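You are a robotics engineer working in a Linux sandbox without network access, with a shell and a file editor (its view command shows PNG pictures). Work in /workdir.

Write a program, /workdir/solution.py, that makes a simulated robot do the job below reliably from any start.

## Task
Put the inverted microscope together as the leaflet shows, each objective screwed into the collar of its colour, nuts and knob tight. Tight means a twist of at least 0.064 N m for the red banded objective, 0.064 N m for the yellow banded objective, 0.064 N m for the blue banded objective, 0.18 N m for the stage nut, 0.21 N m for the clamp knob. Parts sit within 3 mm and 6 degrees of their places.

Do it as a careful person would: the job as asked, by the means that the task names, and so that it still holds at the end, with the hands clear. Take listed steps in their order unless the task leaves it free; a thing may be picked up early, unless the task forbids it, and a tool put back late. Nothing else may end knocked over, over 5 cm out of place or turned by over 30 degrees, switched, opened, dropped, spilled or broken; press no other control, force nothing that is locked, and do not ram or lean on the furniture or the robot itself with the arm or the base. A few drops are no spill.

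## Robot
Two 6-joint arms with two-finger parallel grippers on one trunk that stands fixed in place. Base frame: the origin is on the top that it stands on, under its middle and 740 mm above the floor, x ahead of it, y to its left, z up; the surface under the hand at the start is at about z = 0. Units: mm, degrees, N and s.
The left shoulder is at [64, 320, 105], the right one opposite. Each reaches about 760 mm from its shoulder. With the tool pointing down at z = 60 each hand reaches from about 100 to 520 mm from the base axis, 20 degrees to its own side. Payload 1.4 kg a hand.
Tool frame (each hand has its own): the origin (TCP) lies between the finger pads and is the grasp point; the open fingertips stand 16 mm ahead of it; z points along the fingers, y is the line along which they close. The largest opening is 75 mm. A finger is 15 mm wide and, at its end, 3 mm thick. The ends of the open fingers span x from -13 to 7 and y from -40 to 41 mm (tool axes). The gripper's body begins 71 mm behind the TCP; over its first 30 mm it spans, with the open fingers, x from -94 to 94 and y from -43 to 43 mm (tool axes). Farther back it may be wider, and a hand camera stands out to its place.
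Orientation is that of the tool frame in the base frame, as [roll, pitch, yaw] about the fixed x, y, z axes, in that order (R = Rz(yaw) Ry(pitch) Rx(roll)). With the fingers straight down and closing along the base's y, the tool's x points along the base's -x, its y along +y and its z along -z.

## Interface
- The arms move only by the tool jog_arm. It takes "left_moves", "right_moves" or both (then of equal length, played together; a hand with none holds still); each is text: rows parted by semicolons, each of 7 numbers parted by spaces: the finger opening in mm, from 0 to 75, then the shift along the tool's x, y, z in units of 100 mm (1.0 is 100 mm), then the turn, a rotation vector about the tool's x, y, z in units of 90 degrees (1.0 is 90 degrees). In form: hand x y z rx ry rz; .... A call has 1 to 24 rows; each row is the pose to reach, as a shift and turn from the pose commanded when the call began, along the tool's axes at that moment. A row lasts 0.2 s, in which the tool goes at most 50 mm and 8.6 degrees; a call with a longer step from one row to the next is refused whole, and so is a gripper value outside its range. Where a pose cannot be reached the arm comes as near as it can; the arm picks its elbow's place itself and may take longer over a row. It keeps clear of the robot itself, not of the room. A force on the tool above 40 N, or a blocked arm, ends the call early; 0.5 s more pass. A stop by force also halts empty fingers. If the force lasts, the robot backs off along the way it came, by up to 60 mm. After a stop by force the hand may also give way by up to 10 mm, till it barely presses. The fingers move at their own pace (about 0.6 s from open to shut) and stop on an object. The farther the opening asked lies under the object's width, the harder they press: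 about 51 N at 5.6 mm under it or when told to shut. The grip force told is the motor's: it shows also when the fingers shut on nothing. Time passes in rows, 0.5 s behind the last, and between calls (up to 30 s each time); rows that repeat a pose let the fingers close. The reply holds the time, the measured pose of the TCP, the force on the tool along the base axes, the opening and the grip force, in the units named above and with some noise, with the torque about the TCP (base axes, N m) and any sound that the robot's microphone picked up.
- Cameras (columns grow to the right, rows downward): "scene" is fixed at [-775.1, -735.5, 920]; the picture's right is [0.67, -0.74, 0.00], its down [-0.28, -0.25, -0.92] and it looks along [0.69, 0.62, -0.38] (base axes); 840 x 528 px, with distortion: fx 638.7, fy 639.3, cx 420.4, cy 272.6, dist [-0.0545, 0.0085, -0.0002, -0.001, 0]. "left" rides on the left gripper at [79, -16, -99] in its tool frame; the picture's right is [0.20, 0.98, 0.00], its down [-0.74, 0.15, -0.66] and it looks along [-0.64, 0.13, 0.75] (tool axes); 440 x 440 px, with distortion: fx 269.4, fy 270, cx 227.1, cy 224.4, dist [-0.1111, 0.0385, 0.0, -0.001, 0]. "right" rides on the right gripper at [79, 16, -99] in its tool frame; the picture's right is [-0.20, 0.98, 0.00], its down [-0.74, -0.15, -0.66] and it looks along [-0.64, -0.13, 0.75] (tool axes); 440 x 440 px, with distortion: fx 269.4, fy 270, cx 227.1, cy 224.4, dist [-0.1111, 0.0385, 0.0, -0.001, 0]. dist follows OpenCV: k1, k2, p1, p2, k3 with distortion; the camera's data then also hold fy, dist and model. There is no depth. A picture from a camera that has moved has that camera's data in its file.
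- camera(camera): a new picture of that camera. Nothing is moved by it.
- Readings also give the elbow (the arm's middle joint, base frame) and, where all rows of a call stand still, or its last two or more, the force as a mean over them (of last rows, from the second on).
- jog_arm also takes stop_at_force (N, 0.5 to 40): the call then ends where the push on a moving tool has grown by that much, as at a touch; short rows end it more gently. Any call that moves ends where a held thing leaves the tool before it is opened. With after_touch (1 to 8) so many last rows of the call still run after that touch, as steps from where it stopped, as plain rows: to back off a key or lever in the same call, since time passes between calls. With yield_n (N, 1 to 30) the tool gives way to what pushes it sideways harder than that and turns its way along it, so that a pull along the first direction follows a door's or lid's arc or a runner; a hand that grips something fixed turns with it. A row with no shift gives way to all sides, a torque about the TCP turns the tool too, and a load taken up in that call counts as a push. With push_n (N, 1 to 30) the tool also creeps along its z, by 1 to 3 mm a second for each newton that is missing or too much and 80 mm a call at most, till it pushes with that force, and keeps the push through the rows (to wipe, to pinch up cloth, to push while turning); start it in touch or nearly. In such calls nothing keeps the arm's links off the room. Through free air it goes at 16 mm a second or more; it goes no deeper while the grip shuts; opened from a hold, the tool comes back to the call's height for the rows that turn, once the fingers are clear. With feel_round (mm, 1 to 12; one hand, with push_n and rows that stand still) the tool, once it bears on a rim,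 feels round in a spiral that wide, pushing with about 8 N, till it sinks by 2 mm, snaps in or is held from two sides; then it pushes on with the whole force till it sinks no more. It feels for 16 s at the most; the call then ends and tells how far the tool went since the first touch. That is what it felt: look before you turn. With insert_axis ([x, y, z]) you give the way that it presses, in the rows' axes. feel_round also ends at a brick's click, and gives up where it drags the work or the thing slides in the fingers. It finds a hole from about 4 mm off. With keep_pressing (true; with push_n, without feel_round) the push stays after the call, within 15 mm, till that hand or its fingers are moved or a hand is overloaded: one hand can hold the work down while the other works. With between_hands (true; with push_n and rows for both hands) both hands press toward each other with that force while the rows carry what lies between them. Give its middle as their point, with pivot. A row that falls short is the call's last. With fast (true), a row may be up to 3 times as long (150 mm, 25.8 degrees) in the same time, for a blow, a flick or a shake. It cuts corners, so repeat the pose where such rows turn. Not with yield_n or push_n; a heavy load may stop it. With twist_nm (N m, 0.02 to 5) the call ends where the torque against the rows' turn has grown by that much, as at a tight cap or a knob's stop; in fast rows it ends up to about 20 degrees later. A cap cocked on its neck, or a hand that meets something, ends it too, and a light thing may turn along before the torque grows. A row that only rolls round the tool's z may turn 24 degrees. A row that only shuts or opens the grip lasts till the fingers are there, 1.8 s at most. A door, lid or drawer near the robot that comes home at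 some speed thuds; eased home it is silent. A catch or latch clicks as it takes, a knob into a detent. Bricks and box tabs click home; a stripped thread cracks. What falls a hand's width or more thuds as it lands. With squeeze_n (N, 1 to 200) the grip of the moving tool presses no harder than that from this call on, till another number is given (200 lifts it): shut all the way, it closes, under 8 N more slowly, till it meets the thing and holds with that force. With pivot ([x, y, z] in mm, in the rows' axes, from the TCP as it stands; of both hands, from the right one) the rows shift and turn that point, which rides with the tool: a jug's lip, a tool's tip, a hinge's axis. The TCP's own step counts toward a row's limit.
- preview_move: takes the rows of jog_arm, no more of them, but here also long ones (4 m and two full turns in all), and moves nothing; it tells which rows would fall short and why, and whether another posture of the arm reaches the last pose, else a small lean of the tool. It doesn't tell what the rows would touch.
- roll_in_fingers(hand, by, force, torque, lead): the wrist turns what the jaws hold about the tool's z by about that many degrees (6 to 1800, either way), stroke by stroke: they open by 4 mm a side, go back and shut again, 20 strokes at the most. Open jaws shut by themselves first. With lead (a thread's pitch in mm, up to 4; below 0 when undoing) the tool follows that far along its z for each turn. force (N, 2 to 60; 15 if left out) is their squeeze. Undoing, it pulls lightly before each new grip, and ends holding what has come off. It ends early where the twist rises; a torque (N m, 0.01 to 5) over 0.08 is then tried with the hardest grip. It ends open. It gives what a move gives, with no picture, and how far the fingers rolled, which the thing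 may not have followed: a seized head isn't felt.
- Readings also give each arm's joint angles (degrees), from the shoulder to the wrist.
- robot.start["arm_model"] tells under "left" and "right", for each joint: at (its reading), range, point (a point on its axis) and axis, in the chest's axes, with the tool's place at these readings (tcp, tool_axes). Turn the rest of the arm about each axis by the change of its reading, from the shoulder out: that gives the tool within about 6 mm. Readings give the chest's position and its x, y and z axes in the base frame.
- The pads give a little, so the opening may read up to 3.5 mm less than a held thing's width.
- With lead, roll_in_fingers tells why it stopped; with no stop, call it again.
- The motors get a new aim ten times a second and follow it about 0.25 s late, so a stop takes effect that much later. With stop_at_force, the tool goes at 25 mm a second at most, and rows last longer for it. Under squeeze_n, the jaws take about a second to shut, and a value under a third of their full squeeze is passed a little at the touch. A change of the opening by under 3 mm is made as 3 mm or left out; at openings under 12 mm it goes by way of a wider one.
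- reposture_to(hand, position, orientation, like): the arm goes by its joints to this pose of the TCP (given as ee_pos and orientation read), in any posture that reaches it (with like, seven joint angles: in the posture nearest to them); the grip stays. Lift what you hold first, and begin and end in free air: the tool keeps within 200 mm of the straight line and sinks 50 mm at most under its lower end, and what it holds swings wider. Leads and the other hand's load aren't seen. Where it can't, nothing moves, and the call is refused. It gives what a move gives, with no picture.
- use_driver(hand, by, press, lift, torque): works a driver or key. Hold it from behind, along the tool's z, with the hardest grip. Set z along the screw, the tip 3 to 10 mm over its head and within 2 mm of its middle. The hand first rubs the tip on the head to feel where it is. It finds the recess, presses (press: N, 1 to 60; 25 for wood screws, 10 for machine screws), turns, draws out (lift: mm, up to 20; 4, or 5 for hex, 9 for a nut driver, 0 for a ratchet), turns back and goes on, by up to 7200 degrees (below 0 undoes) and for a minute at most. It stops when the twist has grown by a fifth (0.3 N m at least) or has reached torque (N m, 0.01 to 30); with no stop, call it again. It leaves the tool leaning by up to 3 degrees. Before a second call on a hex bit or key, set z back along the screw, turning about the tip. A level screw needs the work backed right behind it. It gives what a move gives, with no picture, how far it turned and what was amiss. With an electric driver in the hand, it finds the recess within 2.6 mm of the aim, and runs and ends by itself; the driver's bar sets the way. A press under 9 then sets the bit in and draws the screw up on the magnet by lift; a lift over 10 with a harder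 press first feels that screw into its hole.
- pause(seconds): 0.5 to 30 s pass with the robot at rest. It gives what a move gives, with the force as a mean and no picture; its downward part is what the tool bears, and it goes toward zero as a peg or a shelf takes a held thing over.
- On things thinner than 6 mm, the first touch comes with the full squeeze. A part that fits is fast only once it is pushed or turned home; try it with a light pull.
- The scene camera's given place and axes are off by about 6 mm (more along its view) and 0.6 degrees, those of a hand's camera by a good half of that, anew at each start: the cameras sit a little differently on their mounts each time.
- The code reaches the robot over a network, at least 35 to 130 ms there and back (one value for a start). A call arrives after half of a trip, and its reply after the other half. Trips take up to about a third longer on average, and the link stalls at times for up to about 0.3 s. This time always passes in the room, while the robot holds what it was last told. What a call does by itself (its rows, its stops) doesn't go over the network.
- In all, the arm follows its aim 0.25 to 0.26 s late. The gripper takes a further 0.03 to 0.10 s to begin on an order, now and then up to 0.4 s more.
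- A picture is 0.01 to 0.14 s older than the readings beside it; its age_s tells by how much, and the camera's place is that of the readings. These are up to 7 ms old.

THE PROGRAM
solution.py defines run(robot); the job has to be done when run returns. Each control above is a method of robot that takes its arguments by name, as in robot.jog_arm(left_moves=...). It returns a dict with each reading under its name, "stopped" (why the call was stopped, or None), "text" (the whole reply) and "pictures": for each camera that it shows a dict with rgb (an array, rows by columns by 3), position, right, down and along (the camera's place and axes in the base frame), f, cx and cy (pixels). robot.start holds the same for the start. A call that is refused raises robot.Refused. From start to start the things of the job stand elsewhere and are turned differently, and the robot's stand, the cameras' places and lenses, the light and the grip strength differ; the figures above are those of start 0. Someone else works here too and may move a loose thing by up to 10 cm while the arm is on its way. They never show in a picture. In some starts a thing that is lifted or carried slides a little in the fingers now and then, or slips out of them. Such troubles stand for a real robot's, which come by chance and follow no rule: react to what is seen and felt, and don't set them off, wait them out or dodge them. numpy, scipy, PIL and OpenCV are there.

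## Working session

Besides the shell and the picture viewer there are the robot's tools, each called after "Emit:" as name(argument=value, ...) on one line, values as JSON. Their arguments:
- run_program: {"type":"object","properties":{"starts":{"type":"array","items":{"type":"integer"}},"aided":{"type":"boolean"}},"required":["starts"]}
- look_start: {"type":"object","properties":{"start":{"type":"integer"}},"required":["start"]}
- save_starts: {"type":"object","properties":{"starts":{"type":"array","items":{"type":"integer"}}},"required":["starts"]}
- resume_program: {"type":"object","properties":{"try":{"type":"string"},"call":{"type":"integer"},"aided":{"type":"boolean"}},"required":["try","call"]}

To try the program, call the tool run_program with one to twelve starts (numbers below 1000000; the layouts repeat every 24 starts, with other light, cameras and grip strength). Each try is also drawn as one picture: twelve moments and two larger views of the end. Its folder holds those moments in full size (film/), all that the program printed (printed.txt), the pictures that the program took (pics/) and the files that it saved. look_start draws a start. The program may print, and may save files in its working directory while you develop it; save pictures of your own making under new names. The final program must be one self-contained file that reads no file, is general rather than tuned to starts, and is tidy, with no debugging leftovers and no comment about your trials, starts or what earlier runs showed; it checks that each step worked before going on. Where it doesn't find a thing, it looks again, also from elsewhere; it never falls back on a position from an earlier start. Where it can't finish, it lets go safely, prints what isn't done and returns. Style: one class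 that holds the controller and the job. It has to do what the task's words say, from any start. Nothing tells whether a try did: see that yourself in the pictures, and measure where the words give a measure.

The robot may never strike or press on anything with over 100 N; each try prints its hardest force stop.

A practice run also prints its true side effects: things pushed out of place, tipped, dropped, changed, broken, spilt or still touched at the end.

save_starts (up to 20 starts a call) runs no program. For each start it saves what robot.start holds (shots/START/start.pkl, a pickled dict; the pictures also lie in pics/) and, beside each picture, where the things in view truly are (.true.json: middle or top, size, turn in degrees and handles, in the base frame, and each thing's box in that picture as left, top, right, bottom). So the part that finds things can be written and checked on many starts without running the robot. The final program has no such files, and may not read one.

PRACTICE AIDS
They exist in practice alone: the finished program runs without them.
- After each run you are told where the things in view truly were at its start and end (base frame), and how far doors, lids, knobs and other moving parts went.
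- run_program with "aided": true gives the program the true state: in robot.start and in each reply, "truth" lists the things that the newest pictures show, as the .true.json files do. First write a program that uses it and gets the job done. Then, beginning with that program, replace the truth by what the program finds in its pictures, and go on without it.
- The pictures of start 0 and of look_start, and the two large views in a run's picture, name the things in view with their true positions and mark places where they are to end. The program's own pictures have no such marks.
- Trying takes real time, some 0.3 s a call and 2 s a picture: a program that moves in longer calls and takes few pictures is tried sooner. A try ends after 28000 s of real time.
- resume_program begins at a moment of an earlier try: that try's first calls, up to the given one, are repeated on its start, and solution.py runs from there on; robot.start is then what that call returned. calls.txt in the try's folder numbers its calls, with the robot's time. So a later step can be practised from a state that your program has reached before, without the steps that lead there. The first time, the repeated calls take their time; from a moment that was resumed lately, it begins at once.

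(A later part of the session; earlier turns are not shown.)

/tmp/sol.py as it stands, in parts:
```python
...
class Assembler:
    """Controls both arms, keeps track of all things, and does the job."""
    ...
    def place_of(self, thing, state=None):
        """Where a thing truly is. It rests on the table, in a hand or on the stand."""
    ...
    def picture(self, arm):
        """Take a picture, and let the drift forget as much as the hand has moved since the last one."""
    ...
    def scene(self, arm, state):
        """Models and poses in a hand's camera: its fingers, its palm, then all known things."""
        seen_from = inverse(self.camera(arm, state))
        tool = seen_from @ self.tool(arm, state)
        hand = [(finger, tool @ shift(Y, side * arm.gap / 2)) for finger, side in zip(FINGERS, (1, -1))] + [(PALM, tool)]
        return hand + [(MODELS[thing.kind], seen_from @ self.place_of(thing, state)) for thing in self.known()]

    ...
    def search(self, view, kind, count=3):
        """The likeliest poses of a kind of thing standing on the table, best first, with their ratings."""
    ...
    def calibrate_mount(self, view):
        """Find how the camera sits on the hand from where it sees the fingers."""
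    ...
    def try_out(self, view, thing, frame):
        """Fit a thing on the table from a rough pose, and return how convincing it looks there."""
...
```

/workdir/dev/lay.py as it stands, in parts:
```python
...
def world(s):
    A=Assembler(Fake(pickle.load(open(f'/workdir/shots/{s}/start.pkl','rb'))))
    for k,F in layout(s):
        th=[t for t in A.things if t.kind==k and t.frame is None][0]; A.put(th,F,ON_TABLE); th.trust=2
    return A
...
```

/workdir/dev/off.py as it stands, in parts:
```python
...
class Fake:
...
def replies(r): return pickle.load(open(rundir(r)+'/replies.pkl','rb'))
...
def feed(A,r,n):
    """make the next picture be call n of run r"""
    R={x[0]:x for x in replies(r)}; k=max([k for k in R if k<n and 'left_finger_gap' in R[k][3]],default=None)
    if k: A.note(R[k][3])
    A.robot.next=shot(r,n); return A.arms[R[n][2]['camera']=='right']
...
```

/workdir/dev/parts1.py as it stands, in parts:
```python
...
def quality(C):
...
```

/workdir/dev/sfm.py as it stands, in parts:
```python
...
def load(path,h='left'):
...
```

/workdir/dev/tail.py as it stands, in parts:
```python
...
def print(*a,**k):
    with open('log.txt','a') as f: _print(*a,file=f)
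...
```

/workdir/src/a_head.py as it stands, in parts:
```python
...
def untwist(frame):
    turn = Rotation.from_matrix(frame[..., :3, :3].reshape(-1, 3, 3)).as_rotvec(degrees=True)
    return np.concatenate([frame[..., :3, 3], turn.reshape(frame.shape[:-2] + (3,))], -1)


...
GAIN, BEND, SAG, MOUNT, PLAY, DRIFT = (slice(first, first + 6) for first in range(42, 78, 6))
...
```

```bash
cd /workdir && cat src/d_job.py
```

```text
    # ------------------------------------------------------------ choosing grips

    def strain(self, arm, tools, axis, rise, gap, things):
        """How awkward each of some hand poses is, with its approach along an axis; infinite where impossible."""
        poses = shift(axis, np.array([0, .3, 1]) * rise) @ tools[..., None, :, :]
        joints, spare = self.joints_for(arm, poses)
        spare, room = spare.min(-1), np.zeros(poses.shape[:-2])
        if (spare > 2).any():
            room[spare > 2] = self.room(arm, joints[spare > 2], gap, things, -8)
        room = np.minimum(room.min(-1), room[..., -1] - 6)
        cost = 40 / np.clip(spare, 2, 20) + 40 / np.clip(room, 1, 10) + abs(joints[..., 0, 4:]) @ [1 / 10, 1 / 30]
        return np.where(room > 1.2, cost + 12 * (arm.name == 'right'), np.inf)

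    def others(self, thing):
        return [other for other in self.known() if other is not thing]

    def plan(self, thing, start, seat, depth):
        """The best arm and grip to take a part from one pose to another. The cost is infinite if there is none."""
        others, period, top = self.others(thing), PERIOD.get(thing.kind), 2 * MODELS[thing.kind].centre[2]
        seats = seat @ spin(Z, np.arange(0, 360, period or 15))
        plans = []
        for arm in self.arms:
            for x, y, tip, width, turns, handicap in GRIPS[thing.kind]:
                grips = grip_poses((x, y, tip), PITCHES[:, None], np.array(turns))
                rise, gap = max(66, top + 15 - tip), min(width + 16, 75)
                taking = self.strain(arm, start @ grips, start[:3, 2], rise, gap, others)
                tools = seats @ grips[:, :None if period else 1, None]
                giving = self.strain(arm, tools, seat[:3, 2], depth + 16, min(width + 10, 75), others)
                cost = taking[..., None] + giving + PITCHES[:, None, None] / 7 + handicap
                pitch, turn, which = np.unravel_index(cost.argmin(), cost.shape)
                plans.append(Record(cost=cost.min(), arm=arm, grip=grips[pitch, turn], width=width, gap=gap, rise=rise,
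                                    seated=inverse(seat) @ tools[pitch, turn if period else 0, which], pitch=PITCHES[pitch]))
        return min(plans, key=lambda plan: plan.cost)

    def plan_strokes(self, thing):
        """The arm and grip for turning a screwed part, and the longest stroke that they allow."""
        x, y, tip, width, turns, _ = GRIPS[thing.kind][0]
        grips, place = grip_poses((x, y, tip), PITCHES[:, None], np.array(turns)), self.place_of(thing)
        plans = []
        for arm in self.arms:
            strain = self.strain(arm, place @ grips, Z, 25, width + 10, self.others(thing))
            sweeps = np.array([np.roll(strain, k, -1) for k in range(15)])
            cost = np.maximum.accumulate(sweeps, 0) + (400 / (np.arange(15) - .9).clip(.1))[:, None, None] + PITCHES[:, None] / 7
            count, pitch, turn = np.unravel_index(cost.argmin(), cost.shape)
            plans.append(Record(cost=cost.min(), arm=arm, grip=grips[pitch, turn], width=width, gap=width + 10, rise=25,
                                stroke=15 * count, pitch=PITCHES[pitch]))
        return min(plans, key=lambda plan: plan.cost)

    def free_spots(self, thing):
        """Upright poses for a part on free table in front of the left arm, the roomiest first."""
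        body, foot = MODELS[thing.kind], self.arms[0].base
        heading, reach, turn = self.random.uniform((-80, 200, 0), (80, 430, 360), (500, 3)).T
        spots = foot @ spin(Z, heading) @ shift(X, reach) @ spin(Z, turn) @ pose(-body.centre * [1, 1, 0])
        points = carry(spots, cover(body, np.eye(4))[:, :3])
        room = np.minimum.reduce([self.distance_to(self.others(thing), points), norm(points[..., :2]) - 110,
                                  norm((points - foot[:3, 3])[..., :2]) - 130]).min(1)
        return spots[np.argsort(-room)[:min((room > 25).sum(), 50)]]

    # ------------------------------------------------------------ picking up

    def confirm(self, arm, thing):
        """Look at a thing again, and give it up if it is not where it was."""
        before = self.place_of(thing)
        merit = self.look(arm).merit.get(id(thing), .5)
        if merit < .45 and thing.frame is not None and thing.trust < 2:
            self.forget(thing)
        if norm((self.place_of(thing) - before)[:3, 3]) > 12:
            raise RuntimeError(f'the {thing.kind} has been moved')

    def reach_for(self, thing, plan):
        """Put the open fingers round a part."""
        arm = plan.arm
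        self.give_way_to(arm)
        for _ in range(4):
            if self.doubt(arm, self.place_of(thing) @ plan.grip, thing) > 4:
                points = np.array([self.place_of(other)[:3, 3] for other in self.known()])
                self.vantage(arm, points, np.exp(-norm(points - self.place_of(thing)[:3, 3]) / 150))
        arm.opening = plan.gap
        self.travel(arm, self.place_of(thing) @ shift(Z, plan.rise) @ plan.grip)
        arm.way_out = self.place_of(thing)[:3, 2]
        for height in (2, 0, 0):
            if height or norm(self.pad_offset(thing, plan)[:3]) > 1.6:
                if height:
                    self.confirm(arm, thing)
                arm.aim = arm.read
                if self.slide(arm, self.place_of(thing) @ shift(Z, height) @ plan.grip, stop_at_force=15):
                    raise RuntimeError(f'the fingers met something beside the {thing.kind}')
                if height:
                    self.confirm(arm, thing)

    def pad_offset(self, thing, plan):
        """From the pads to where they should be on a part."""
        return untwist(inverse(self.tool(plan.arm) @ PAD) @ self.place_of(thing) @ plan.grip @ PAD)

    def take(self, thing, plan):
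        arm = plan.arm
        self.log('plan', thing.kind, arm.name, 'cost', plan.cost, 'pitch', plan.pitch, 'width', plan.width, self.joints_for(arm, self.place_of(thing) @ plan.grip)[0].round())
        self.reach_for(thing, plan)
        self.set_fingers(arm, 0, SQUEEZE.get(thing.kind, 200))
        offset = self.pad_offset(thing, plan)
        self.log('gripped', arm.gap, plan.width, offset, self.robot.last[arm.name + '_gripper_force'])
        if not -5 < arm.gap - plan.width < 3:
            raise RuntimeError(f'the fingers missed the {thing.kind}')
        in_hand = PAD @ twist(offset * [1, 0, 1, 0, 1, 0]) @ inverse(plan.grip @ PAD)
        self.put(thing, in_hand, (2, .3, .6, .7, 1.5, .7), arm, PAD @ spin(Y, plan.pitch))
        arm.held, arm.width, thing.trust = thing, plan.width, 0
        self.back_off(arm, plan.rise)
        self.look(arm)
        thing.trust = 2
        self.log('in hand', self.pad_offset(thing, plan), arm.gap, arm.force)

    # ------------------------------------------------------------ putting on

    def seat_of(self, step):
        return self.place_of(self.fitted[step.host]) @ step.seat if step.host else step.seat

    def miss(self, thing, step):
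        """A part's offset from its seat, leaving out turns that make no difference."""
        offset = inverse(self.seat_of(step)) @ self.place_of(thing)
        return untwist(offset @ spin(Z, -idle_turn(thing.kind, offset)))

    def hand_for(self, arm, step, height, plan=None):
        """The pose of a hand that holds its part at some height over the seat."""
        seat, in_hand = self.seat_of(step), inverse(self.tool(arm)) @ self.place_of(arm.held)
        offset = plan.seated @ in_hand if plan else inverse(seat) @ self.place_of(arm.held)
        return seat @ pose(height * Z, idle_turn(step.kind, offset) * Z) @ inverse(in_hand)

    def line_up(self, arm, step):
        """Bring a held part right over its seat, and look at both."""
        self.slide(arm, self.hand_for(arm, step, step.depth + 3), stop_at_force=15)
        self.look(arm)
        arm.aim = arm.read
        self.log('lined', self.miss(arm.held, step))

    def insert(self, arm, step):
        """Lower a held part into its seat. Where it bears on a rim, lift it and try a little to the side."""
        thing = arm.held
        for attempt in range(14):
            self.line_up(arm, step)
            seat = self.seat_of(step)
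            aside = seat[:3, :3] @ spin(Z, 137.5 * attempt)[:3, 0] * np.sqrt(max(attempt - 1, 0)) * .8
            goal = pose(aside) @ self.hand_for(arm, step, step.depth + 2)
            self.slide(arm, goal, hold=0)
            self.slide(arm, shift(seat[:3, 2], -6.5) @ goal, .06, hold=1)
            self.log('pecked', aside, self.miss(thing, step), arm.force)
            if self.miss(thing, step)[2] < step.depth - 1.8 and self.press_home(arm, step):
                return
            self.back_off(arm, step.depth + 3 - self.miss(thing, step)[2])
        raise RuntimeError(f'the {step.name} does not find its seat')

    def press_home(self, arm, step):
        """Push a part that has entered its seat, harder each time, until it is seen to be down."""
        for force in (10, 18, 28):
            if self.miss(arm.held, step)[2] > step.rest + .5 or force > 10:
                self.slide(arm, self.hand_for(arm, step, step.rest - force / 3.5), stop_at_force=force)
            self.log('pressed', self.miss(arm.held, step), arm.force)
            self.look(arm)
            miss = self.miss(arm.held, step)
            self.log('seen', miss)
            if miss[2] < step.rest + 1.7:
                return True
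        return False

    def place(self, thing, step, plan):
        """Carry a held part to its seat or to a spot on the table, and let go of it there."""
        arm = plan.arm
        self.travel(arm, self.hand_for(arm, step, step.depth + 16, plan))
        self.look(arm)
        arm.aim, arm.way_out = arm.read, self.seat_of(step)[:3, 2]
        self.log('CK', step.name, 'brought')
        if step.host:
            self.insert(arm, step)
            self.put(thing, step.seat @ pose(step.rest * Z, self.miss(thing, step)[5] * Z), IN_SEAT, self.fitted[step.host])
        else:
            self.line_up(arm, step)
            self.slide(arm, self.hand_for(arm, step, -2.5), .06)
            self.put(thing, step.seat @ pose(self.miss(thing, step)[:3] * [1, 1, 0]), ON_TABLE)
        arm.held = None
        self.let_go(arm, plan.width, max(step.depth + 16, 25))
        self.inspect(arm, thing, step)

    def let_go(self, arm, width, rise):
        self.slide(arm, self.tool(arm), hold=0)
        self.set_fingers(arm, width + 10)
        self.back_off(arm, rise)

    def inspect(self, arm, thing, step):
        """Look whether a part that was let go rests where it should, and failing that, whether it is nearby."""
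        for spread in ((0, 0, 3, 0, 0, 1) if step.host else (3, 3, 0, 0, 0, 3), (4, 4, 4, 4, 4, 2)):
            merit = self.look(arm, thing, spread).merit.get(id(thing), .5)
            if merit > .45:
                break
        self.log('inspected', self.miss(thing, step), merit)
        if merit < .3:
            self.forget(thing)
            raise RuntimeError(f'the {step.name} has left its seat')
        if step.host and not self.sits(thing, step):
            raise RuntimeError(f'the {step.name} does not sit well')

    def sits(self, thing, step):
        miss = self.miss(thing, step)
        return norm(miss[:2]) < 2.5 and miss[2] < step.rest + 2.2 and norm(miss[3:]) < 5.5

    # ------------------------------------------------------------ screwing

    def screw(self, thing, step):
        """Turn a part home, stroke by stroke, until the wrist measures well over the torque that makes it tight."""
        plan = self.plan_strokes(thing)
        self.log('strokes', plan.arm.name, plan.cost, 'pitch', plan.pitch, 'stroke', plan.stroke)
        if not np.isfinite(plan.cost):
            raise RuntimeError(f'there is no room to turn the {step.name}')
        arm = plan.arm
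        self.reach_for(thing, plan)
        height = self.miss(thing, step)[2]
        start = spin(Z, idle_turn(step.kind, inverse(self.seat_of(step)) @ self.place_of(thing))) @ plan.grip

        def sweep(begin, end, drop, **options):
            turns = np.linspace(begin, end, 3 + int(abs(end - begin) / 6))
            way = self.reading_for(arm, self.seat_of(step) @ shift(Z, height - drop) @ spin(Z, -turns) @ start)
            stopped = self.follow(arm, np.array([arm.aim, *way[1:]]), **options)
            offset = inverse(self.seat_of(step)) @ self.tool(arm) @ inverse(start)
            return stopped, (60 - idle_turn(step.kind, offset)) % 360 - 60

        total, enough = 0, step.twist + .15
        for count in range(int(600 * step.rest / step.lead / plan.stroke) + 5):
            arm.opening, far = plan.width - 4, height > 1.2 + step.lead * plan.stroke / 360
            stopped, turned = sweep(0, plan.stroke - 12, 1, pace=2 if far else 1.2, hold=0, fast=bool(far),
                                    twist_nm=.6 * step.twist + (.15 if far else .05))
            total += turned
            self.log('stroke', count, round(total), height, (inverse(self.seat_of(step)) @ self.tool(arm) @ inverse(start))[:3, 3], arm.force, arm.torque[2], arm.gap)
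            if arm.gap < plan.width - 3.3:
                raise RuntimeError(f'the fingers missed the {step.name}')
            if stopped:
                arm.opening, nudge, torques = 0, 1.2 + 14 * step.twist, [0]
                for angle in np.arange(turned, min(turned + 11 * nudge, plan.stroke), nudge):
                    turned = sweep(angle, angle + nudge, 0, hold=2)[1]
                    torques = [torques[-1], arm.torque[2]]
                    self.log('   tighten', turned, arm.torque)
                    if (sum(torques) + min(torques)) / 3 > enough:
                        self.log('CK', step.name, 'tight')
                        self.let_go(arm, plan.width, 25)
                        return self.inspect(arm, thing, Record(**{**vars(step), 'rest': 0}))
                enough = max(enough - .02 * (not far), step.twist + .08)
            drop = min(step.lead * turned / 360, max(height, 0))
            height -= drop
            thing.frame = thing.frame @ shift(Z, -drop)
            arm.opening = plan.width + 10
            sweep(turned, 0, 0, pace=2.4, hold=1, fast=True)
            if count % 3 == 2:
                self.loosen(thing, (0, 0, 1, 0, 0, 0), thing.frame)
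                self.look(arm)
                arm.aim, height = arm.read, self.miss(thing, step)[2]
                self.log('  seen', self.miss(thing, step))
        raise RuntimeError(f'the {step.name} does not come tight')

    # ------------------------------------------------------------ the whole job

    def relay(self, thing, step):
        """Move a part to a spot on the table from which it can be fitted with one grip."""
        spots, here = self.free_spots(thing), self.place_of(thing)
        onward = np.array([self.plan(thing, spot, self.seat_of(step), step.depth).cost for spot in spots])
        plans = {i: self.plan(thing, here, spots[i], 0) for i in np.argsort(onward)[:16]}
        best = min(plans, key=lambda i: plans[i].cost + 2 * onward[i], default=None)
        if best is None or not np.isfinite(plans[best].cost + onward[best]):
            raise RuntimeError(f'no grip takes the {step.name} to its seat')
        self.log('relay', untwist(spots[best]), onward[best])
        self.take(thing, plans[best])
        self.place(thing, job_step(step.name, step.kind, None, spots[best], 0), plans[best])

    def fit(self, step):
        """Do one step of the leaflet, going on from wherever its part is now."""
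        def candidates():
            return [thing for thing in self.known(step.kind) if not any(thing is done for done in self.fitted.values())]

        for count in range(25):
            if candidates() and self.known('stand') and (count > 4 or all(thing.frame is not None for thing in self.things)):
                break
            self.explore()
        if not candidates():
            raise RuntimeError(f'the {step.name} cannot be found')
        thing = max(candidates(), key=lambda thing: (thing.carrier is not None, thing.trust))
        if not self.sits(thing, step):
            plan = self.plan(thing, self.place_of(thing), self.seat_of(step), step.depth)
            if plan.cost > 75:
                self.relay(thing, step)
                self.log('CK', step.name, 'relayed')
                plan = self.plan(thing, self.place_of(thing), self.seat_of(step), step.depth)
            if not np.isfinite(plan.cost):
                raise RuntimeError(f'no grip takes the {step.name} to its seat')
            self.take(thing, plan)
            self.place(thing, step, plan)
        if step.twist:
            self.log('CK', step.name, 'on thread')
            self.screw(thing, step)
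        self.fitted[step.name] = thing
        self.log('CK', step.name, 'done')

    def set_down(self, arm):
        """Put a held part on the nearest free spot that its grip allows."""
        thing = arm.held
        spots, grip = self.free_spots(thing), inverse(self.place_of(thing)) @ self.tool(arm)
        cost = self.strain(arm, spots @ grip, Z, 25, arm.width + 10, self.others(thing))
        if not np.isfinite(cost).any():
            raise RuntimeError(f'there is no place to put the {thing.kind} down')
        spot = spots[np.argmin(cost + norm(spots[:, :3, 3] - self.tool(arm)[:3, 3]) / 30)]
        self.place(thing, job_step(thing.kind, thing.kind, None, spot, 0), Record(arm=arm, width=arm.width, seated=grip))

    def recover(self):
        """Get both hands empty and into free air."""
        self.note(self.robot.pause(seconds=1))
        for arm in self.arms:
            arm.aim = arm.read
            self.check_load(arm)
            if not arm.held and not arm.parked:
                self.set_fingers(arm, max(arm.opening, arm.gap + 10 * (arm.opening < arm.gap)))
            if arm.way_out is not None:
                self.back_off(arm, 30)
            if arm.held:
                self.set_down(arm)

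    def persist(self, action, *arguments, tries=6):
        """Do something, recovering from mishaps between tries. Tells whether it was done."""
        for attempt in range(tries):
            try:
                if attempt:
                    self.recover()
                action(*arguments)
                return True
            except (RuntimeError, self.robot.Refused) as trouble:
                self.log('CK', 'TROUBLE', trouble)
                print(f'Trouble: {trouble}.')
        return False

    def withdraw(self):
        for arm in self.arms:
            self.park(arm)

    def assemble(self):
        if self.fitted or self.persist(self.survey):
            for step in STEPS:
                if step.name not in self.fitted and not self.persist(self.fit, step):
                    break
        self.persist(self.recover, tries=2)
        self.persist(self.withdraw)
        undone = [step.name for step in STEPS if step.name not in self.fitted]
        print('Not done: ' + ', '.join(undone) + '.' if undone else 'The microscope is put together.')


def run(robot):
    Assembler(robot).assemble()
```

```bash
cd /workdir && sed -n 262,275p src/a_head.py; cat dev/tail.py dev/build.sh dev/off.py dev/ov.py dev/ed.py dev/L dev/S dev/go.py dev/resume.txt; ls runs | tail; ls runs/025_start1 runs/025_start1/ck
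```

```text
        *[lathe((14.2, 6.1, colour), (14.2, 12.75, colour), (9.24, 12.75, colour), (9.24, 6.1), frame=frame)
          for colour, frame in COLLARS.items()]),
    'red objective': objective_model(33, RED),
    'yellow objective': objective_model(39, YELLOW),
    'blue objective': objective_model(45, BLUE),
    'stage plate': model(
        band(corners(-80, 80, 75, 0), corners(-80, 80, 75, 10), BLACK, 'abc'),
        band(corners(-80, 80, 75, 10), corners(-30, 30, 30, 10), BLACK),
        lathe((45, 10, BLACK, SOFT), (24.3, 10, BLACK), (22, 7, BLACK, SOFT), (22, 0), solid=False),
        *[lathe((3.6, 10, BLACK), (3.6, 0, SOFT), frame=pose((x, y, 0)), solid=False) for x, y in STUDS],
        dict(solids=block(-80, 80, 75, 0, 10, BLACK)['solids'])),
    'stage nut': nut_model(13, 14, BRASS),
    'dish ring': model(lathe((21.6, 0, STEEL), (21.6, 7, STEEL, SOFT), (29, 7, STEEL), (29, 17, STEEL), (18.8, 17, STEEL),
                             (18, 12, STEEL, SOFT), (13.85, 12, STEEL), (13.85, 0))),


# ================= development only =================
import os, pickle, time, traceback
np.set_printoptions(precision=2, suppress=True, linewidth=200)
_print=print
def print(*a,**k):
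    with open('log.txt','a') as f: _print(*a,file=f)
class Proxy:
    def __init__(s, robot, n=0):
        s.r=robot; s.start=robot.start; s.Refused=robot.Refused; s.n=n; s.t=robot.start.get('t',0); s.replies=[]
    def __getattr__(s, name):
        def call(**kw):
            o=getattr(s.r,name)(**kw); s.n+=1; s.t=o.get('t',s.t); s.last=o
            s.replies.append((s.n,name,kw,{k:v for k,v in o.items() if k!='pictures'}))
            ex=[x for x in o['text'].split('\n') if x.strip() and not x.startswith(('left_','right_','t:','chest','left joints','right joints'))]
            if name!='camera' and (ex or o['stopped']): print(f'   [{s.n}] TEXT',[x[:110] for x in ex] or o['stopped'])
            return o
        return call
def overlay_(A,view,scale=2):
    im=cv2.resize((np.clip(view.image/np.percentile(view.image[:250],95)*.85,0,1)**.8*255).astype('uint8'),None,fx=scale,fy=scale,interpolation=cv2.INTER_CUBIC)
    sc=A.scene(view.arm,A.state); e=trace(view,sc,range(len(sc)),4)
    for u in (e.pixel+.5)*scale-.5: cv2.circle(im,(int(u[0]*16),int(u[1]*16)),12,(255,0,255),-1,cv2.LINE_AA,4)
    return np.ascontiguousarray(im[:400*scale][::-1,::-1,::-1])
def dump_(A,path):
    d={k:v for k,v in vars(A).items() if k!='robot'}
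    for arm in A.arms:
        if hasattr(arm,'view'): arm.view.maps={}
    pickle.dump((A.robot.n,d),open(path,'wb'))
LOOKS=[]; SHORT={k:k.split()[0] if 'objective' in k else k.split()[-1] for k in MODELS}
def log_(A,*w):
    n=A.robot.n
    if w[0]=='look':
        os.makedirs('ov',exist_ok=True); cv2.imwrite(f'ov/{n:04d}.jpg',overlay_(A,w[1]),[1,88]); v=w[1]; w=w[:1]+w[2:]
        LOOKS.append(dict(n=n,arm=v.arm.name,gap=v.arm.gap,cam=A.camera(v.arm),tool=A.tool(v.arm),read=v.arm.read,things=[(t.kind,A.place_of(t),'hand' if A.is_arm(t.carrier) else t.carrier and t.carrier.kind,v.merit.get(id(t))) for t in A.known()]))
    if w[0]=='CK':
        os.makedirs('ck',exist_ok=True); dump_(A,f'ck/{n}.pkl')
    w=[' '.join(f'{SHORT[k]}{round(100*m)}' for k,m in x) if isinstance(x,list) and x and isinstance(x[0],tuple) else x for x in w]
    print(f'[{n} {A.robot.t:.0f}s]',*[round(float(x),2) if isinstance(x,(float,np.floating)) else str(x).replace('\n','') for x in w])
Assembler.log=log_
def run(robot):
    t=time.time(); res=open('/workdir/dev/resume.txt').read().split() if robot.start.get('t',0)>0 or 'arm_model' not in robot.start else None
    if res:
        n,d=pickle.load(open(res[0],'rb')); A=Assembler.__new__(Assembler); vars(A).update(d); A.robot=Proxy(robot,n)
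    if not res: A=Assembler(Proxy(robot))
    try:
        if res and len(res)>1: exec(open(res[1]).read(),{**globals(),'A':A})
        else: A.assemble()
    except Exception: print(traceback.format_exc()[-900:]); _print(traceback.format_exc()[-120:])
    pickle.dump(A.robot.replies,open('replies.pkl','wb')); dump_(A,'end.pkl'); pickle.dump(LOOKS,open('looks.pkl','wb'))
    for th in A.known(): print('END',th.kind,untwist(A.place_of(th)),th.carrier.kind if th.carrier is not None and not A.is_arm(th.carrier) else '')
    _print('real time',round(time.time()-t),'cpu',round(time.process_time()))
#!/bin/sh
cd /workdir; cat src/[a-d]_*.py dev/tail.py > solution.py; python3 -c "import ast;ast.parse(open('solution.py').read())"
import sys,pickle,time,os
import numpy as np
np.set_printoptions(precision=2,suppress=True,linewidth=180)
for f in sorted(os.listdir('/workdir/src')):
    if f[0] in 'abcd' and f.endswith('.py'): SRC=globals().get('SRC','')+open('/workdir/src/'+f).read()
open('/tmp/sol.py','w').write(SRC); sys.path.insert(0,'/tmp')
from sol import *
import sol
def overlay(A,view,scale=2,gain=1.3,extra=(),state=None,box=(0,0,440,400),text=''):
    im=cv2.resize((np.clip(view.image/255*gain,0,1)**.8*255).astype('uint8'),None,fx=scale,fy=scale,interpolation=cv2.INTER_CUBIC)
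    st=A.state if state is None else state
    sc=A.scene(view.arm,st)+[(MODELS[k],inverse(A.camera(view.arm,st))@T) for k,T in extra]
    e=trace(view,sc,range(len(sc)),3)
    for u,o in zip((e.pixel+.5)*scale-.5,e.owner): cv2.circle(im,(int(u[0]*16),int(u[1]*16)),12,(255,0,255) if o<len(sc)-len(extra) else (255,255,0),-1,cv2.LINE_AA,4)
    im=np.ascontiguousarray(im[int(box[1]*scale):int(box[3]*scale),int(box[0]*scale):int(box[2]*scale)][::-1,::-1]); cv2.putText(im,text,(3,14),0,.5,(255,255,0)); return im
def save(name,ims,cols=2):
    h=max(i.shape[0] for i in ims); w=max(i.shape[1] for i in ims); M=np.zeros((h*((len(ims)+cols-1)//cols),w*cols,3),'uint8')
    for k,i in enumerate(ims): M[h*(k//cols):h*(k//cols)+i.shape[0],w*(k%cols):w*(k%cols)+i.shape[1]]=i
    cv2.imwrite(name,M[:,:,::-1])
class Fake:
    def __init__(s,start): s.start=start; s.next=start
    def camera(s,camera): return s.next
import json,glob,copy
def rundir(r): return sorted(glob.glob(f'/workdir/runs/{r}*'))[-1]
import functools
@functools.cache
def replies(r): return pickle.load(open(rundir(r)+'/replies.pkl','rb'))
def picfile(r,n):
    cams=[x[0] for x in replies(r) if x[1]=='camera']; fs=sorted(glob.glob(f'{rundir(r)}/pics/*.png'),key=lambda f:int(f.split('/')[-1].split('_')[0]))
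    return fs[len(fs)-len(cams)+cams.index(n)]
def shot(r,n):
    f=picfile(r,n); d=json.load(open(f[:-4]+'.json')); d['rgb']=cv2.imread(f)[:,:,::-1]; return {'pictures':{f.split('_')[-1][:-4]:d}}
def restore(path):
    n,d=pickle.load(open(path,'rb')); A=Assembler.__new__(Assembler); vars(A).update(d); A.robot=Fake(None); return A
def _log(A,*w):
    if VERB[0]: print(*[round(float(x),2) if isinstance(x,(float,np.floating)) else x for x in w if not isinstance(x,Record)])
VERB=[1]; Assembler.log=_log
def feed(A,r,n):
    """make the next picture be call n of run r"""
    R={x[0]:x for x in replies(r)}; k=max([k for k in R if k<n and 'left_finger_gap' in R[k][3]],default=None)
    if k: A.note(R[k][3])
    A.robot.next=shot(r,n); return A.arms[R[n][2]['camera']=='right']
def merits(A,view): return ' '.join(f"{t.kind}:{100*view.merit[id(t)]:.0f}" for t in A.known() if id(t) in view.merit)
import sys,glob,cv2,numpy as np
# ov.py RUN n1 n2 ... [crop=x0,y0,x1,y1] [cols=2] [s=scale] [raw=1]
a=[x for x in sys.argv[1:] if '=' not in x]; o=dict(x.split('=') for x in sys.argv[1:] if '=' in x)
d=sorted(glob.glob('/workdir/runs/'+(a[0] if a[0]!='L' else '')+'*'))[-1]
c=[int(v) for v in o.get('crop','0,0,880,800').split(',')]; s=float(o.get('s',.8)); cols=int(o.get('cols',2)); ims=[]
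for n in a[1:]:
    if n.endswith('r'):
        from off import picfile; f=picfile(d.split('/')[-1],int(n[:-1])); im=cv2.imread(f).astype('float32')
        im=cv2.resize((np.clip(im/np.percentile(im[:250],95)*.85,0,1)**.8*255).astype('uint8'),None,fx=2,fy=2,interpolation=cv2.INTER_CUBIC)[:800][::-1,::-1]
    else: im=cv2.imread(f'{d}/ov/{int(n):04d}.jpg')
    im=cv2.resize(np.ascontiguousarray(im[c[1]:c[3],c[0]:c[2]]),None,fx=s,fy=s,interpolation=cv2.INTER_AREA if s<1 else cv2.INTER_CUBIC); cv2.putText(im,n,(3,14),0,.5,(0,255,255)); ims.append(im)
while len(ims)%cols: ims.append(0*ims[0])
cv2.imwrite('/workdir/v/a.png',np.vstack([np.hstack(ims[i:i+cols]) for i in range(0,len(ims),cols)]))
def sub(path, old, new):
    path='/workdir/src/'+{'a':'a_head.py','b':'b_see.py','c':'c_move.py','d':'d_job.py'}[path]
    s=open(path).read(); assert s.count(old)==1, (s.count(old), old); open(path,'w').write(s.replace(old,new))
def redef(path, name, new):
    """replace a method (or top-level def) by name"""
    import re
    path='/workdir/src/'+{'a':'a_head.py','b':'b_see.py','c':'c_move.py','d':'d_job.py'}[path]
    s=open(path).read(); m=re.search(r'^( *)def '+name+r'\(.*?(?=\n\n+ {0,4}(?:def |@|# ---|class |[A-Z_]+ = )|\Z)',s,re.S|re.M); assert m,name
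    if new: s=s[:m.start()]+new.strip('\n')+s[m.end():]
    else: s=s[:m.start()]+s[m.end():].lstrip('\n')
    open(path,'w').write(s.rstrip('\n')+'\n')
#!/bin/sh
# last log, optionally from a pattern on
d=$(ls -d /workdir/runs/* | tail -1); [ -n "$2" ] && d=$(ls -d /workdir/runs/$2*)
awk -v p="${1:-.}" '$0~p{f=1} f' $d/log.txt | grep -v '^END' | sed -E 's/ +/ /g; s/\[ /[/g; s/ \]/]/g' | cut -c1-${W:-230}
#!/bin/sh
# short log: dev/S [pattern] [run]
W=${W:-170} /workdir/dev/L "$@" | grep -vE " stroke [0-9]|travel| seen |FOUND" | sed -E "s/ (${DROP:-stand|plate|nosepiece|yellow|blue|red|nut})[0-9]+//g; s/-0\.([] ])/0\1/g"
for st in STEPS:
    if st.name not in A.fitted and not A.persist(A.fit,st,tries=1): break
/workdir/runs/022_start0/ck/770.pkl /workdir/dev/e4.py
017_start0
018_start0
019_start0
020_start0
021_start0
022_start0
023_start0
024_start0
025_start1
025_start2
runs/025_start1:
calls.txt
ck
end.pkl
film
film.png
log.txt
looks.pkl
ov
pics
printed.txt
replies.pkl
solution.py

runs/025_start1/ck:
105.pkl
111.pkl
135.pkl
144.pkl
171.pkl
175.pkl
187.pkl
196.pkl
221.pkl
225.pkl
239.pkl
248.pkl
276.pkl
281.pkl
284.pkl
296.pkl
300.pkl
303.pkl
306.pkl
309.pkl
312.pkl
315.pkl
82.pkl
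95.pkl
```

```bash
cd /workdir && W=200 dev/L . 025_start1 | grep -v travel | head -75; cat runs/025_start1/printed.txt | head -20
```

```text
[9 12s] look left 0/0 s0 []
[11 18s] look left 0/0 s0 []
[13 24s] look left 0/0 s0 []
[15 30s] look left 0/0 s0 []
[15 30s] FOUND stage nut 0.75 [418.28 78.85 0.16]
[15 30s] FOUND stage nut 0.73 [375.92 41.08 0.57]
[15 30s] FOUND dish ring 0.63 [693.08 320.26 0.43]
[15 30s] FOUND clamp knob 0.58 [561.6 128.17 0.24]
[17 40s] look left 28/38 s1 nut72 nut28 ring33 knob19
[17 40s] forget stage nut
[17 40s] forget dish ring
[17 40s] forget clamp knob
[17 40s] FOUND stand 0.69 [339.22 301.65 -79.03]
[17 40s] FOUND stage nut 0.76 [386.86 37.38 -0.11]
[17 40s] FOUND lamp housing 0.66 [449.64 599.92 -0.]
[17 40s] FOUND condenser 0.61 [447.4 529.82 -0.]
[17 40s] FOUND dish ring 0.6 [714.07 195.34 0.14]
[17 40s] FOUND eyepiece 0.59 [539.58 586. 1.28]
[19 53s] look left 92/95 s2 stand86 nut76 nut74
[19 53s] FOUND stage plate 0.82 [226.15 5.29 103.66]
[19 53s] FOUND culture dish 0.74 [319.61 -177.75 -0.01]
[19 53s] FOUND lamp pillar 0.73 [373.18 -58.99 91.17]
[19 53s] FOUND light filter 0.7 [96.4 -76.87 0.05]
[19 53s] FOUND lamp arm 0.69 [461.67 -129.5 -83.3]
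[21 61s] look left 305/351 s15 stand78 plate84 nut77 nut70 pillar71 arm75 filter59
[23 68s] look left 217/257 s14 stand72 condenser71 housing80 eyepiece68
[23 68s] FOUND blue objective 0.75 [201.84 700.24 0.01]
[23 68s] FOUND nosepiece 0.73 [146.07 531.96 -115.22]
[23 68s] FOUND eyecup 0.69 [309.41 635.1 -0.02]
[23 68s] FOUND yellow objective 0.65 [156.59 634.46 0.01]
[23 68s] FOUND red objective 0.64 [257.68 499.45 -0.14]
[25 78s] look left 344/413 s8 nosepiece73 red61 yellow65 blue76 eyecup87
[25 78s] FOUND clamp knob 0.88 [330.36 701.99 0.84]
[25 78s] FOUND eyecup 0.79 [395.17 732. -0.81]
[25 78s] FOUND eyepiece 0.73 [241.66 593.98 -5.72]
[28 87s] look left 442/544 s15 stand70 nosepiece45 red65 plate84 nut50 ring22 arm75 condenser78 housing81 eyepiece71
[28 87s] forget dish ring
[28 87s] FOUND leaflet 0.58 [311.43 237.75 -163.95]
[28 87s] FOUND dish ring 0.7 [338.36 555.88 0.]
[31 97s] look left 517/624 s44 yellow60 blue71 ring74 knob80 condenser70 housing60 eyepiece73 eyepiece76 eyecup85 eyecup78
[34 106s] look left 238/285 s13 stand91 nut36 nut58 dish62 pillar73 arm81
[36 110s] look left 244/308 s5 stand91 nut54 nut42 dish71 pillar71 arm74
[38 113s] look left 287/342 s3 stand79 nut64 pillar76 arm78
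[40 118s] look left 457/554 s25 red67 yellow70 blue73 ring72 knob87 condenser77 eyepiece67 eyecup78 eyecup74
[42 123s] look left 262/301 s1 stand86 nut71 nut72 pillar74 arm78
[44 126s] look left 210/261 s3 stand94 nut76 nut44 dish64 pillar74 arm74
[46 130s] look left 342/393 s3 stand74 nut49 arm61
[49 135s] look left 374/428 s27 ring78 knob84 condenser76 housing70 eyepiece71 eyecup83 eyecup83
[52 142s] look left 248/297 s4 stand91 nut72 nut45 pillar78 arm74
[54 144s] look left 256/306 s2 stand83 nut45 dish72 pillar75 arm77
[56 147s] look left 278/328 s2 stand85 nut50 pillar75 arm79
[58 150s] look left 271/322 s3 stand84 nut39 nut43 dish64 pillar85 arm83
[62 159s] look left 257/327 s4 nosepiece62 red63 yellow72 blue71 ring68 eyepiece52
[65 167s] look left 270/335 s3 stand83 nut63 nut42 pillar75 arm74
[67 172s] look left 220/278 s7 stand70 ring69 condenser73 housing71 eyepiece68 eyecup72
[69 178s] look left 210/262 s4 nut74 dish62 pillar75 arm71
[71 180s] look left 189/238 s3 nut78 nut45 dish74 pillar72 arm75
[73 183s] look left 235/296 s2 stand92 nut60 nut39 dish70 pillar74 arm72
[75 186s] look left 332/383 s2 stand84 nut64 pillar75 arm77
[77 188s] look left 299/352 s1 stand81 nut67 pillar76 arm79
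[79 191s] look left 179/221 s3 nut33 dish68 pillar77 arm74
[82 199s] look left 531/636 s13 stand78 red74 ring73 knob62 condenser71 housing73 eyepiece71 eyepiece68 eyecup87
[82 199s] CK survey
[82 199s] plan nosepiece left cost 17.58 pitch 0 width 21.2 [66. 8. 119. 56. 1. 16.]
[85 204s] look left 353/427 s3 nosepiece73 red56 blue65 ring66 housing64
[87 208s] look left 353/440 s2 nosepiece66 red58 ring50
[89 212s] gripped 20.7 21.2 [0.12 0.17 0.41 0.11 0.16 0.02] 57.7
[91 214s] look left 365/455 s3 nosepiece67 red58 ring62 housing69 eyepiece48 eyecup61
[91 214s] in hand [-0.34 0.06 0.11 -0.11 -0.11 -0.08] 20.7 [0.5 0.3 -2.7]
[95 226s] look left 431/548 s5 stand70 nosepiece65
[95 226s] CK nosepiece brought
[97 229s] look left 431/558 s1 stand67 nosepiece65
[97 229s] lined [0.58 -0.29 13.22 -0.27 0.24 0.01]
[99 232s] pecked [0. -0. 0.] [-2.07 0.89 5.93 -0.33 0.14 0.13] [0.8 -1. -1.5]
[100 234s] pressed [-1.43 0.82 -1.28 -0.27 0.02 0.02] [0.9 0. 5.8]
real time 827 cpu 126
```

```bash
cd /workdir && python3 - <<'E'
import json,glob
for s in range(0,20):
    fs=glob.glob(f'shots/{s}/**/*scene*.true.json',recursive=True)
    if not fs: continue
    d=json.load(open(fs[0]))
    d=d if isinstance(d,list) else d.get('things',d)
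    out=[]
    for t in d:
        n=t.get('name','')
        if 'leaflet' in n or 'stand' in n or 'card' in n or 'easel' in n or 'microscope' in n: out.append({k:v for k,v in t.items() if k!='box'})
    print(s,out)
E
```

```text
0 [{'name': 'microscope stand', 'centre': [330.0, 290.0, 66.0], 'size': [298.0, 178.0, 132.0], 'yaw': -82.0, 'tilt': 0, 'foot_top_z': [0.0, 132.0]}]
1 [{'name': 'microscope stand', 'centre': [336.0, 305.0, 66.0], 'size': [298.0, 178.0, 132.0], 'yaw': -79.0, 'tilt': 0, 'foot_top_z': [0.0, 132.0]}]
2 [{'name': 'microscope stand', 'centre': [308.0, 295.0, 66.0], 'size': [298.0, 178.0, 132.0], 'yaw': -74.0, 'tilt': 0, 'foot_top_z': [0.0, 132.0]}]
3 [{'name': 'microscope stand', 'centre': [297.0, 296.0, 66.0], 'size': [298.0, 178.0, 132.0], 'yaw': -102.0, 'tilt': 0, 'foot_top_z': [0.0, 132.0]}]
4 [{'name': 'microscope stand', 'centre': [240.0, 286.0, 66.0], 'size': [298.0, 178.0, 132.0], 'yaw': -91.0, 'tilt': 0, 'foot_top_z': [0.0, 132.0]}]
5 [{'name': 'microscope stand', 'centre': [289.0, 298.0, 66.0], 'size': [298.0, 178.0, 132.0], 'yaw': -89.0, 'tilt': 0, 'foot_top_z': [0.0, 132.0]}]
6 [{'name': 'microscope stand', 'centre': [251.0, 290.0, 66.0], 'size': [298.0, 178.0, 132.0], 'yaw': -94.0, 'tilt': 0, 'foot_top_z': [0.0, 132.0]}]
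7 [{'name': 'microscope stand', 'centre': [252.0, 293.0, 66.0], 'size': [298.0, 178.0, 132.0], 'yaw': -83.0, 'tilt': 0, 'foot_top_z': [0.0, 132.0]}]
8 [{'name': 'microscope stand', 'centre': [297.0, 300.0, 66.0], 'size': [298.0, 178.0, 132.0], 'yaw': -113.0, 'tilt': 0, 'foot_top_z': [0.0, 132.0]}]
9 [{'name': 'microscope stand', 'centre': [265.0, 272.0, 66.0], 'size': [298.0, 178.0, 132.0], 'yaw': -95.0, 'tilt': 0, 'foot_top_z': [0.0, 132.0]}]
10 [{'name': 'microscope stand', 'centre': [328.0, 309.0, 66.0], 'size': [298.0, 178.0, 132.0], 'yaw': -81.0, 'tilt': 0, 'foot_top_z': [0.0, 132.0]}]
11 [{'name': 'microscope stand', 'centre': [245.0, 291.0, 66.0], 'size': [298.0, 178.0, 132.0], 'yaw': -88.0, 'tilt': 0, 'foot_top_z': [0.0, 132.0]}]
12 [{'name': 'microscope stand', 'centre': [282.0, 298.0, 66.0], 'size': [298.0, 178.0, 132.0], 'yaw': -81.0, 'tilt': 0, 'foot_top_z': [0.0, 132.0]}]
13 [{'name': 'microscope stand', 'centre': [327.0, 278.0, 66.0], 'size': [298.0, 178.0, 132.0], 'yaw': -89.0, 'tilt': 0, 'foot_top_z': [0.0, 132.0]}]
14 [{'name': 'microscope stand', 'centre': [307.0, 280.0, 66.0], 'size': [298.0, 178.0, 132.0], 'yaw': -88.0, 'tilt': 0, 'foot_top_z': [0.0, 132.0]}]
15 [{'name': 'microscope stand', 'centre': [341.0, 306.0, 66.0], 'size': [298.0, 178.0, 132.0], 'yaw': -86.0, 'tilt': 0, 'foot_top_z': [0.0, 132.0]}]
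16 [{'name': 'microscope stand', 'centre': [302.0, 311.0, 66.0], 'size': [298.0, 178.0, 132.0], 'yaw': -90.0, 'tilt': 0, 'foot_top_z': [0.0, 132.0]}]
17 [{'name': 'microscope stand', 'centre': [249.0, 286.0, 66.0], 'size': [298.0, 178.0, 132.0], 'yaw': -85.0, 'tilt': 0, 'foot_top_z': [0.0, 132.0]}]
18 [{'name': 'microscope stand', 'centre': [321.0, 273.0, 66.0], 'size': [298.0, 178.0, 132.0], 'yaw': -87.0, 'tilt': 0, 'foot_top_z': [0.0, 132.0]}]
19 [{'name': 'microscope stand', 'centre': [314.0, 278.0, 66.0], 'size': [298.0, 178.0, 132.0], 'yaw': -85.0, 'tilt': 0, 'foot_top_z': [0.0, 132.0]}]
```

```bash
cd /workdir && python3 dev/ov.py 025_start1 9r 11r 13r 15r 17 28 cols=3 s=.5
```

```text
(no output)
```

View /workdir/v/a.png

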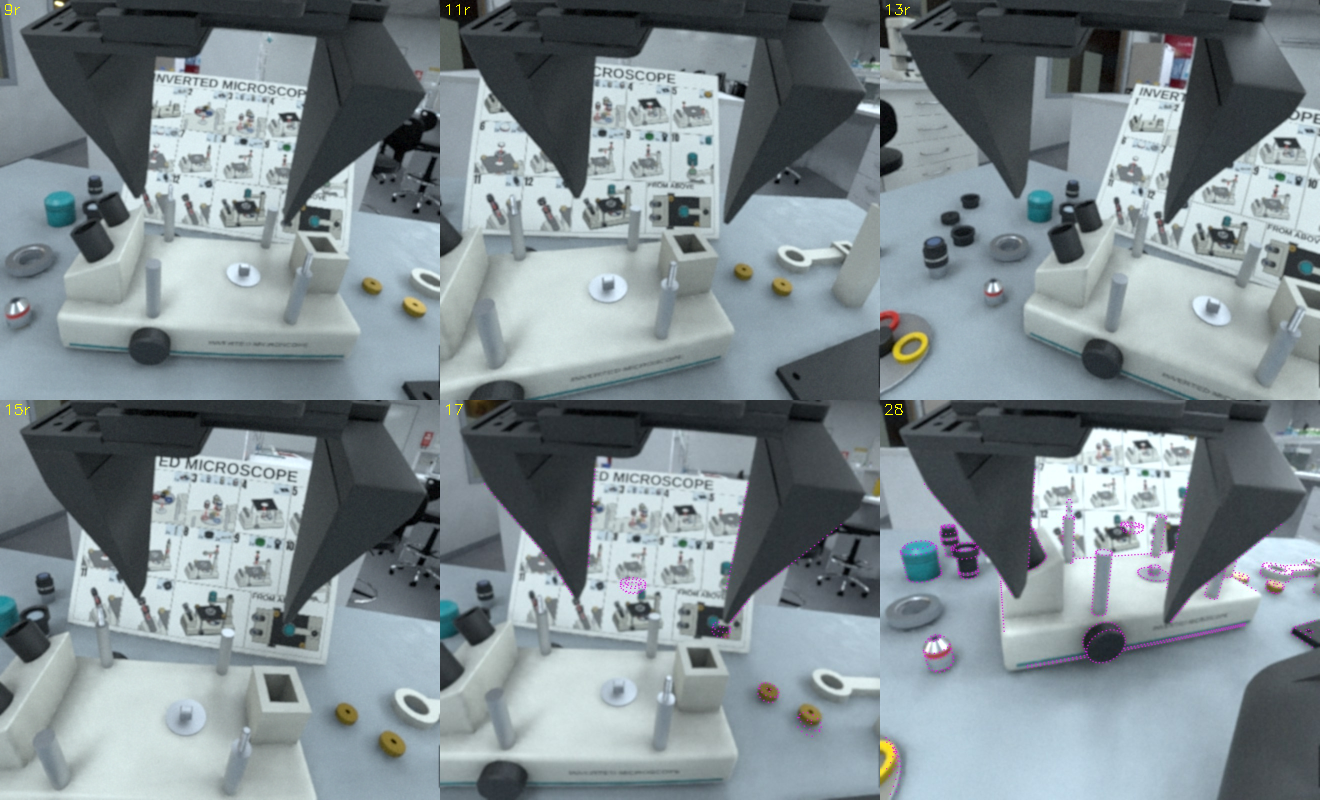

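```bash
cd /workdir/dev && cat > t12.py <<'E'
from off import *
import pickle
r=sys.argv[1]; s=r.split('start')[1]
start=pickle.load(open(f'/workdir/shots/{s}/start.pkl','rb'))
F=Fake(start); A=Assembler(F)
cams=[x[0] for x in replies(r) if x[1]=='camera']
print(cams[:10])
for k in (0,2):
    arm=feed(A,r,cams[k]); arm.view=A.picture(arm); print('mount',A.calibrate_mount(arm.view), A.state[arm.slots[MOUNT]])
for n in cams[4:int(sys.argv[2])]:
    arm=feed(A,r,n); v=A.picture(arm); print(n,'table',v.table,'grain',v.grain)
    for kind in ('stand','leaflet'):
        th=[t for t in A.things if t.kind==kind][0]
        t=time.time()
        for rating,frame in A.search(v,kind):
            m,fit=A.try_out(v,th,frame); p=A.place_of(th,fit.state); th.frame=None
            print('  ',kind,round(rating,2),untwist(frame)[[0,1,5]],'->',round(m,2),untwist(p)[[0,1,5]],round(fit.quality.get(id(th),0),2),round(fit.surprise),round(time.time()-t,1))
E
python3 t12.py 025_start1 9
```

```text
[1, 2, 4, 5, 9, 11, 13, 15, 17, 19]
mount 0.9391304347826087 [-0.4   0.47 -0.85  0.34  0.07  0.21]
mount 0.991304347826087 [ 0.18 -2.64 -2.62  0.01 -0.1  -0.09]
9 table [-0.12  0.06  4.63] grain 1.4352136
   stand 0.68 [324.47 299.89 -80.  ] -> 0.49 [332.05 298.83 -78.69] 0.52 1 3.0
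   stand 0.66 [ 605.91  354.91 -165.05] -> 0.33 [ 594.01  369.27 -167.02] 0.38 0 3.1
   stand 0.65 [ 454.39  328.22 -160.  ] -> 0.32 [ 464.98  330.86 -164.79] 0.35 4 3.2
   leaflet 0.61 [545.14 427.57 -80.  ] -> 0.32 [487.11 427.6  -85.9 ] 0.39 1 1.1
   leaflet 0.59 [ 657.46  336.79 -100.  ] -> 0.3 [692.2  325.8  -96.51] 0.38 1 1.2
   leaflet 0.57 [ 360.56  159.69 -160.  ] -> 0.36 [ 343.13  156.34 -158.03] 0.42 0 1.3
11 table [-0.09  0.02  4.59] grain 1.4996172
   stand 0.57 [555.14 174.62 157.17] -> 0.32 [572.56 170.15 158.38] 0.37 8 2.4
   stand 0.53 [ 445.58  326.15 -165.  ] -> 0.31 [ 439.02  319.75 -166.27] 0.34 0 2.5
   stand 0.52 [ 573.84  193.74 -153.29] -> 0.32 [ 600.87  181.93 -146.94] 0.42 1 2.6
   leaflet 0.49 [ 471.12  330.39 -115.  ] -> 0.28 [ 507.73  337.27 -120.01] 0.34 0 1.0
   leaflet 0.47 [532.08 470.38 -85.  ] -> 0.31 [502.53 453.13 -83.99] 0.38 0 1.1
   leaflet 0.46 [573.11 231.   105.  ] -> 0.27 [537.18 233.58 100.5 ] 0.35 1 1.2
13 table [-0.1   0.04  4.58] grain 1.6879919
   stand 0.6 [ 655.86  366.12 -164.19] -> 0.36 [ 625.19  366.07 -170.5 ] 0.38 1 2.7
   stand 0.6 [318.9  295.27 -79.82] -> 0.47 [331.03 295.83 -78.85] 0.51 1 2.8
   stand 0.57 [ 477.04  326.72 -159.64] -> 0.3 [ 498.15  321.26 -161.82] 0.35 1 2.9
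   leaflet 0.54 [ 422.19  245.08 -140.  ] -> 0.34 [ 432.62  249.24 -137.2 ] 0.38 0 1.0
   leaflet 0.53 [483.33 421.63 -85.  ] -> 0.34 [501.72 413.47 -85.58] 0.41 0 1.1
   leaflet 0.52 [ 635.69  320.57 -105.  ] -> 0.33 [ 637.    327.94 -103.96] 0.45 0 1.2
15 table [-0.09  0.02  4.7 ] grain 1.5671048
   stand 0.5 [566.66 172.36 160.  ] -> 0.26 [563.22 175.04 160.79] 0.31 0 2.7
   stand 0.49 [ 337.89  312.38 -165.  ] -> 0.31 [ 339.33  294.73 -171.03] 0.32 1 2.8
   stand 0.49 [550.72 275.22  10.  ] -> 0.29 [577.3  268.07  13.39] 0.36 3 3.0
   leaflet 0.55 [ 504.14  331.41 -115.  ] -> 0.32 [ 499.89  326.87 -117.35] 0.46 1 1.1
   leaflet 0.45 [478.8  519.21 -70.  ] -> 0.33 [461.15 503.   -64.25] 0.43 0 1.1
   leaflet 0.41 [508.15 179.4  105.  ] -> 0.24 [507.07 200.55 107.05] 0.32 0 1.2
17 table [-0.09  0.02  4.63] grain 1.3904641
   stand 0.56 [330.44 303.95 -80.  ] -> 0.69 [342.02 299.05 -78.47] 0.89 1 2.6
   stand 0.53 [496.29 283.15 180.  ] -> 0.3 [505.49 262.59 173.17] 0.37 3 2.7
   stand 0.51 [ 565.9   301.88 -158.93] -> 0.33 [ 589.17  317.11 -163.07] 0.43 2 2.8
   leaflet 0.59 [ 445.82  314.07 -115.  ] -> 0.33 [ 462.82  321.75 -110.54] 0.47 0 1.2
   leaflet 0.52 [ 658.66  261.34 -115.  ] -> 0.35 [ 679.9   257.46 -120.62] 0.5 0 1.2
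   leaflet 0.49 [485.21 423.52 -90.  ] -> 0.31 [504.57 409.48 -89.76] 0.4 0 1.3
```

```bash
cd /workdir/dev && grep -h "FOUND leaflet\|END leaflet" ../runs/*/log.txt | sort | uniq -c | sort -rn | head; python3 - <<'E'
import cv2,numpy as np,glob
ims=[]
for s in range(0,12):
    f=glob.glob(f'/workdir/shots/{s}/**/*scene.png',recursive=True)[0]
    im=cv2.imread(f)[90:330,200:640].copy(); cv2.putText(im,str(s),(3,14),0,.5,(0,255,255)); ims.append(im)
cv2.imwrite('/workdir/v/a.png',np.vstack([np.hstack(ims[i:i+3]) for i in range(0,12,3)]))
E
```

```text
      2 END leaflet [491.43 259.98   0.03  -0.08  -0.    -3.21] 
      1 [9 12s] FOUND leaflet 0.81 [491.02 260.88  -3.61]
      1 [9 12s] FOUND leaflet 0.8 [488.94 258.89  -4.2 ]
      1 [28 87s] FOUND leaflet 0.58 [ 311.43  237.75 -163.95]
      1 [13 23s] FOUND leaflet 0.91 [494.19 263.48  -2.39]
      1 [13 23s] FOUND leaflet 0.86 [476.18 355.    -0.29]
      1 END leaflet [494.32 263.72  -0.    -0.     0.01  -2.33] 
      1 END leaflet [491.86 260.97   0.06  -0.07  -0.06  -2.99] 
      1 END leaflet [491.86 260.72   0.03  -0.08   0.    -3.14] 
      1 END leaflet [491.76 261.06   0.05  -0.08  -0.03  -3.01] 
```

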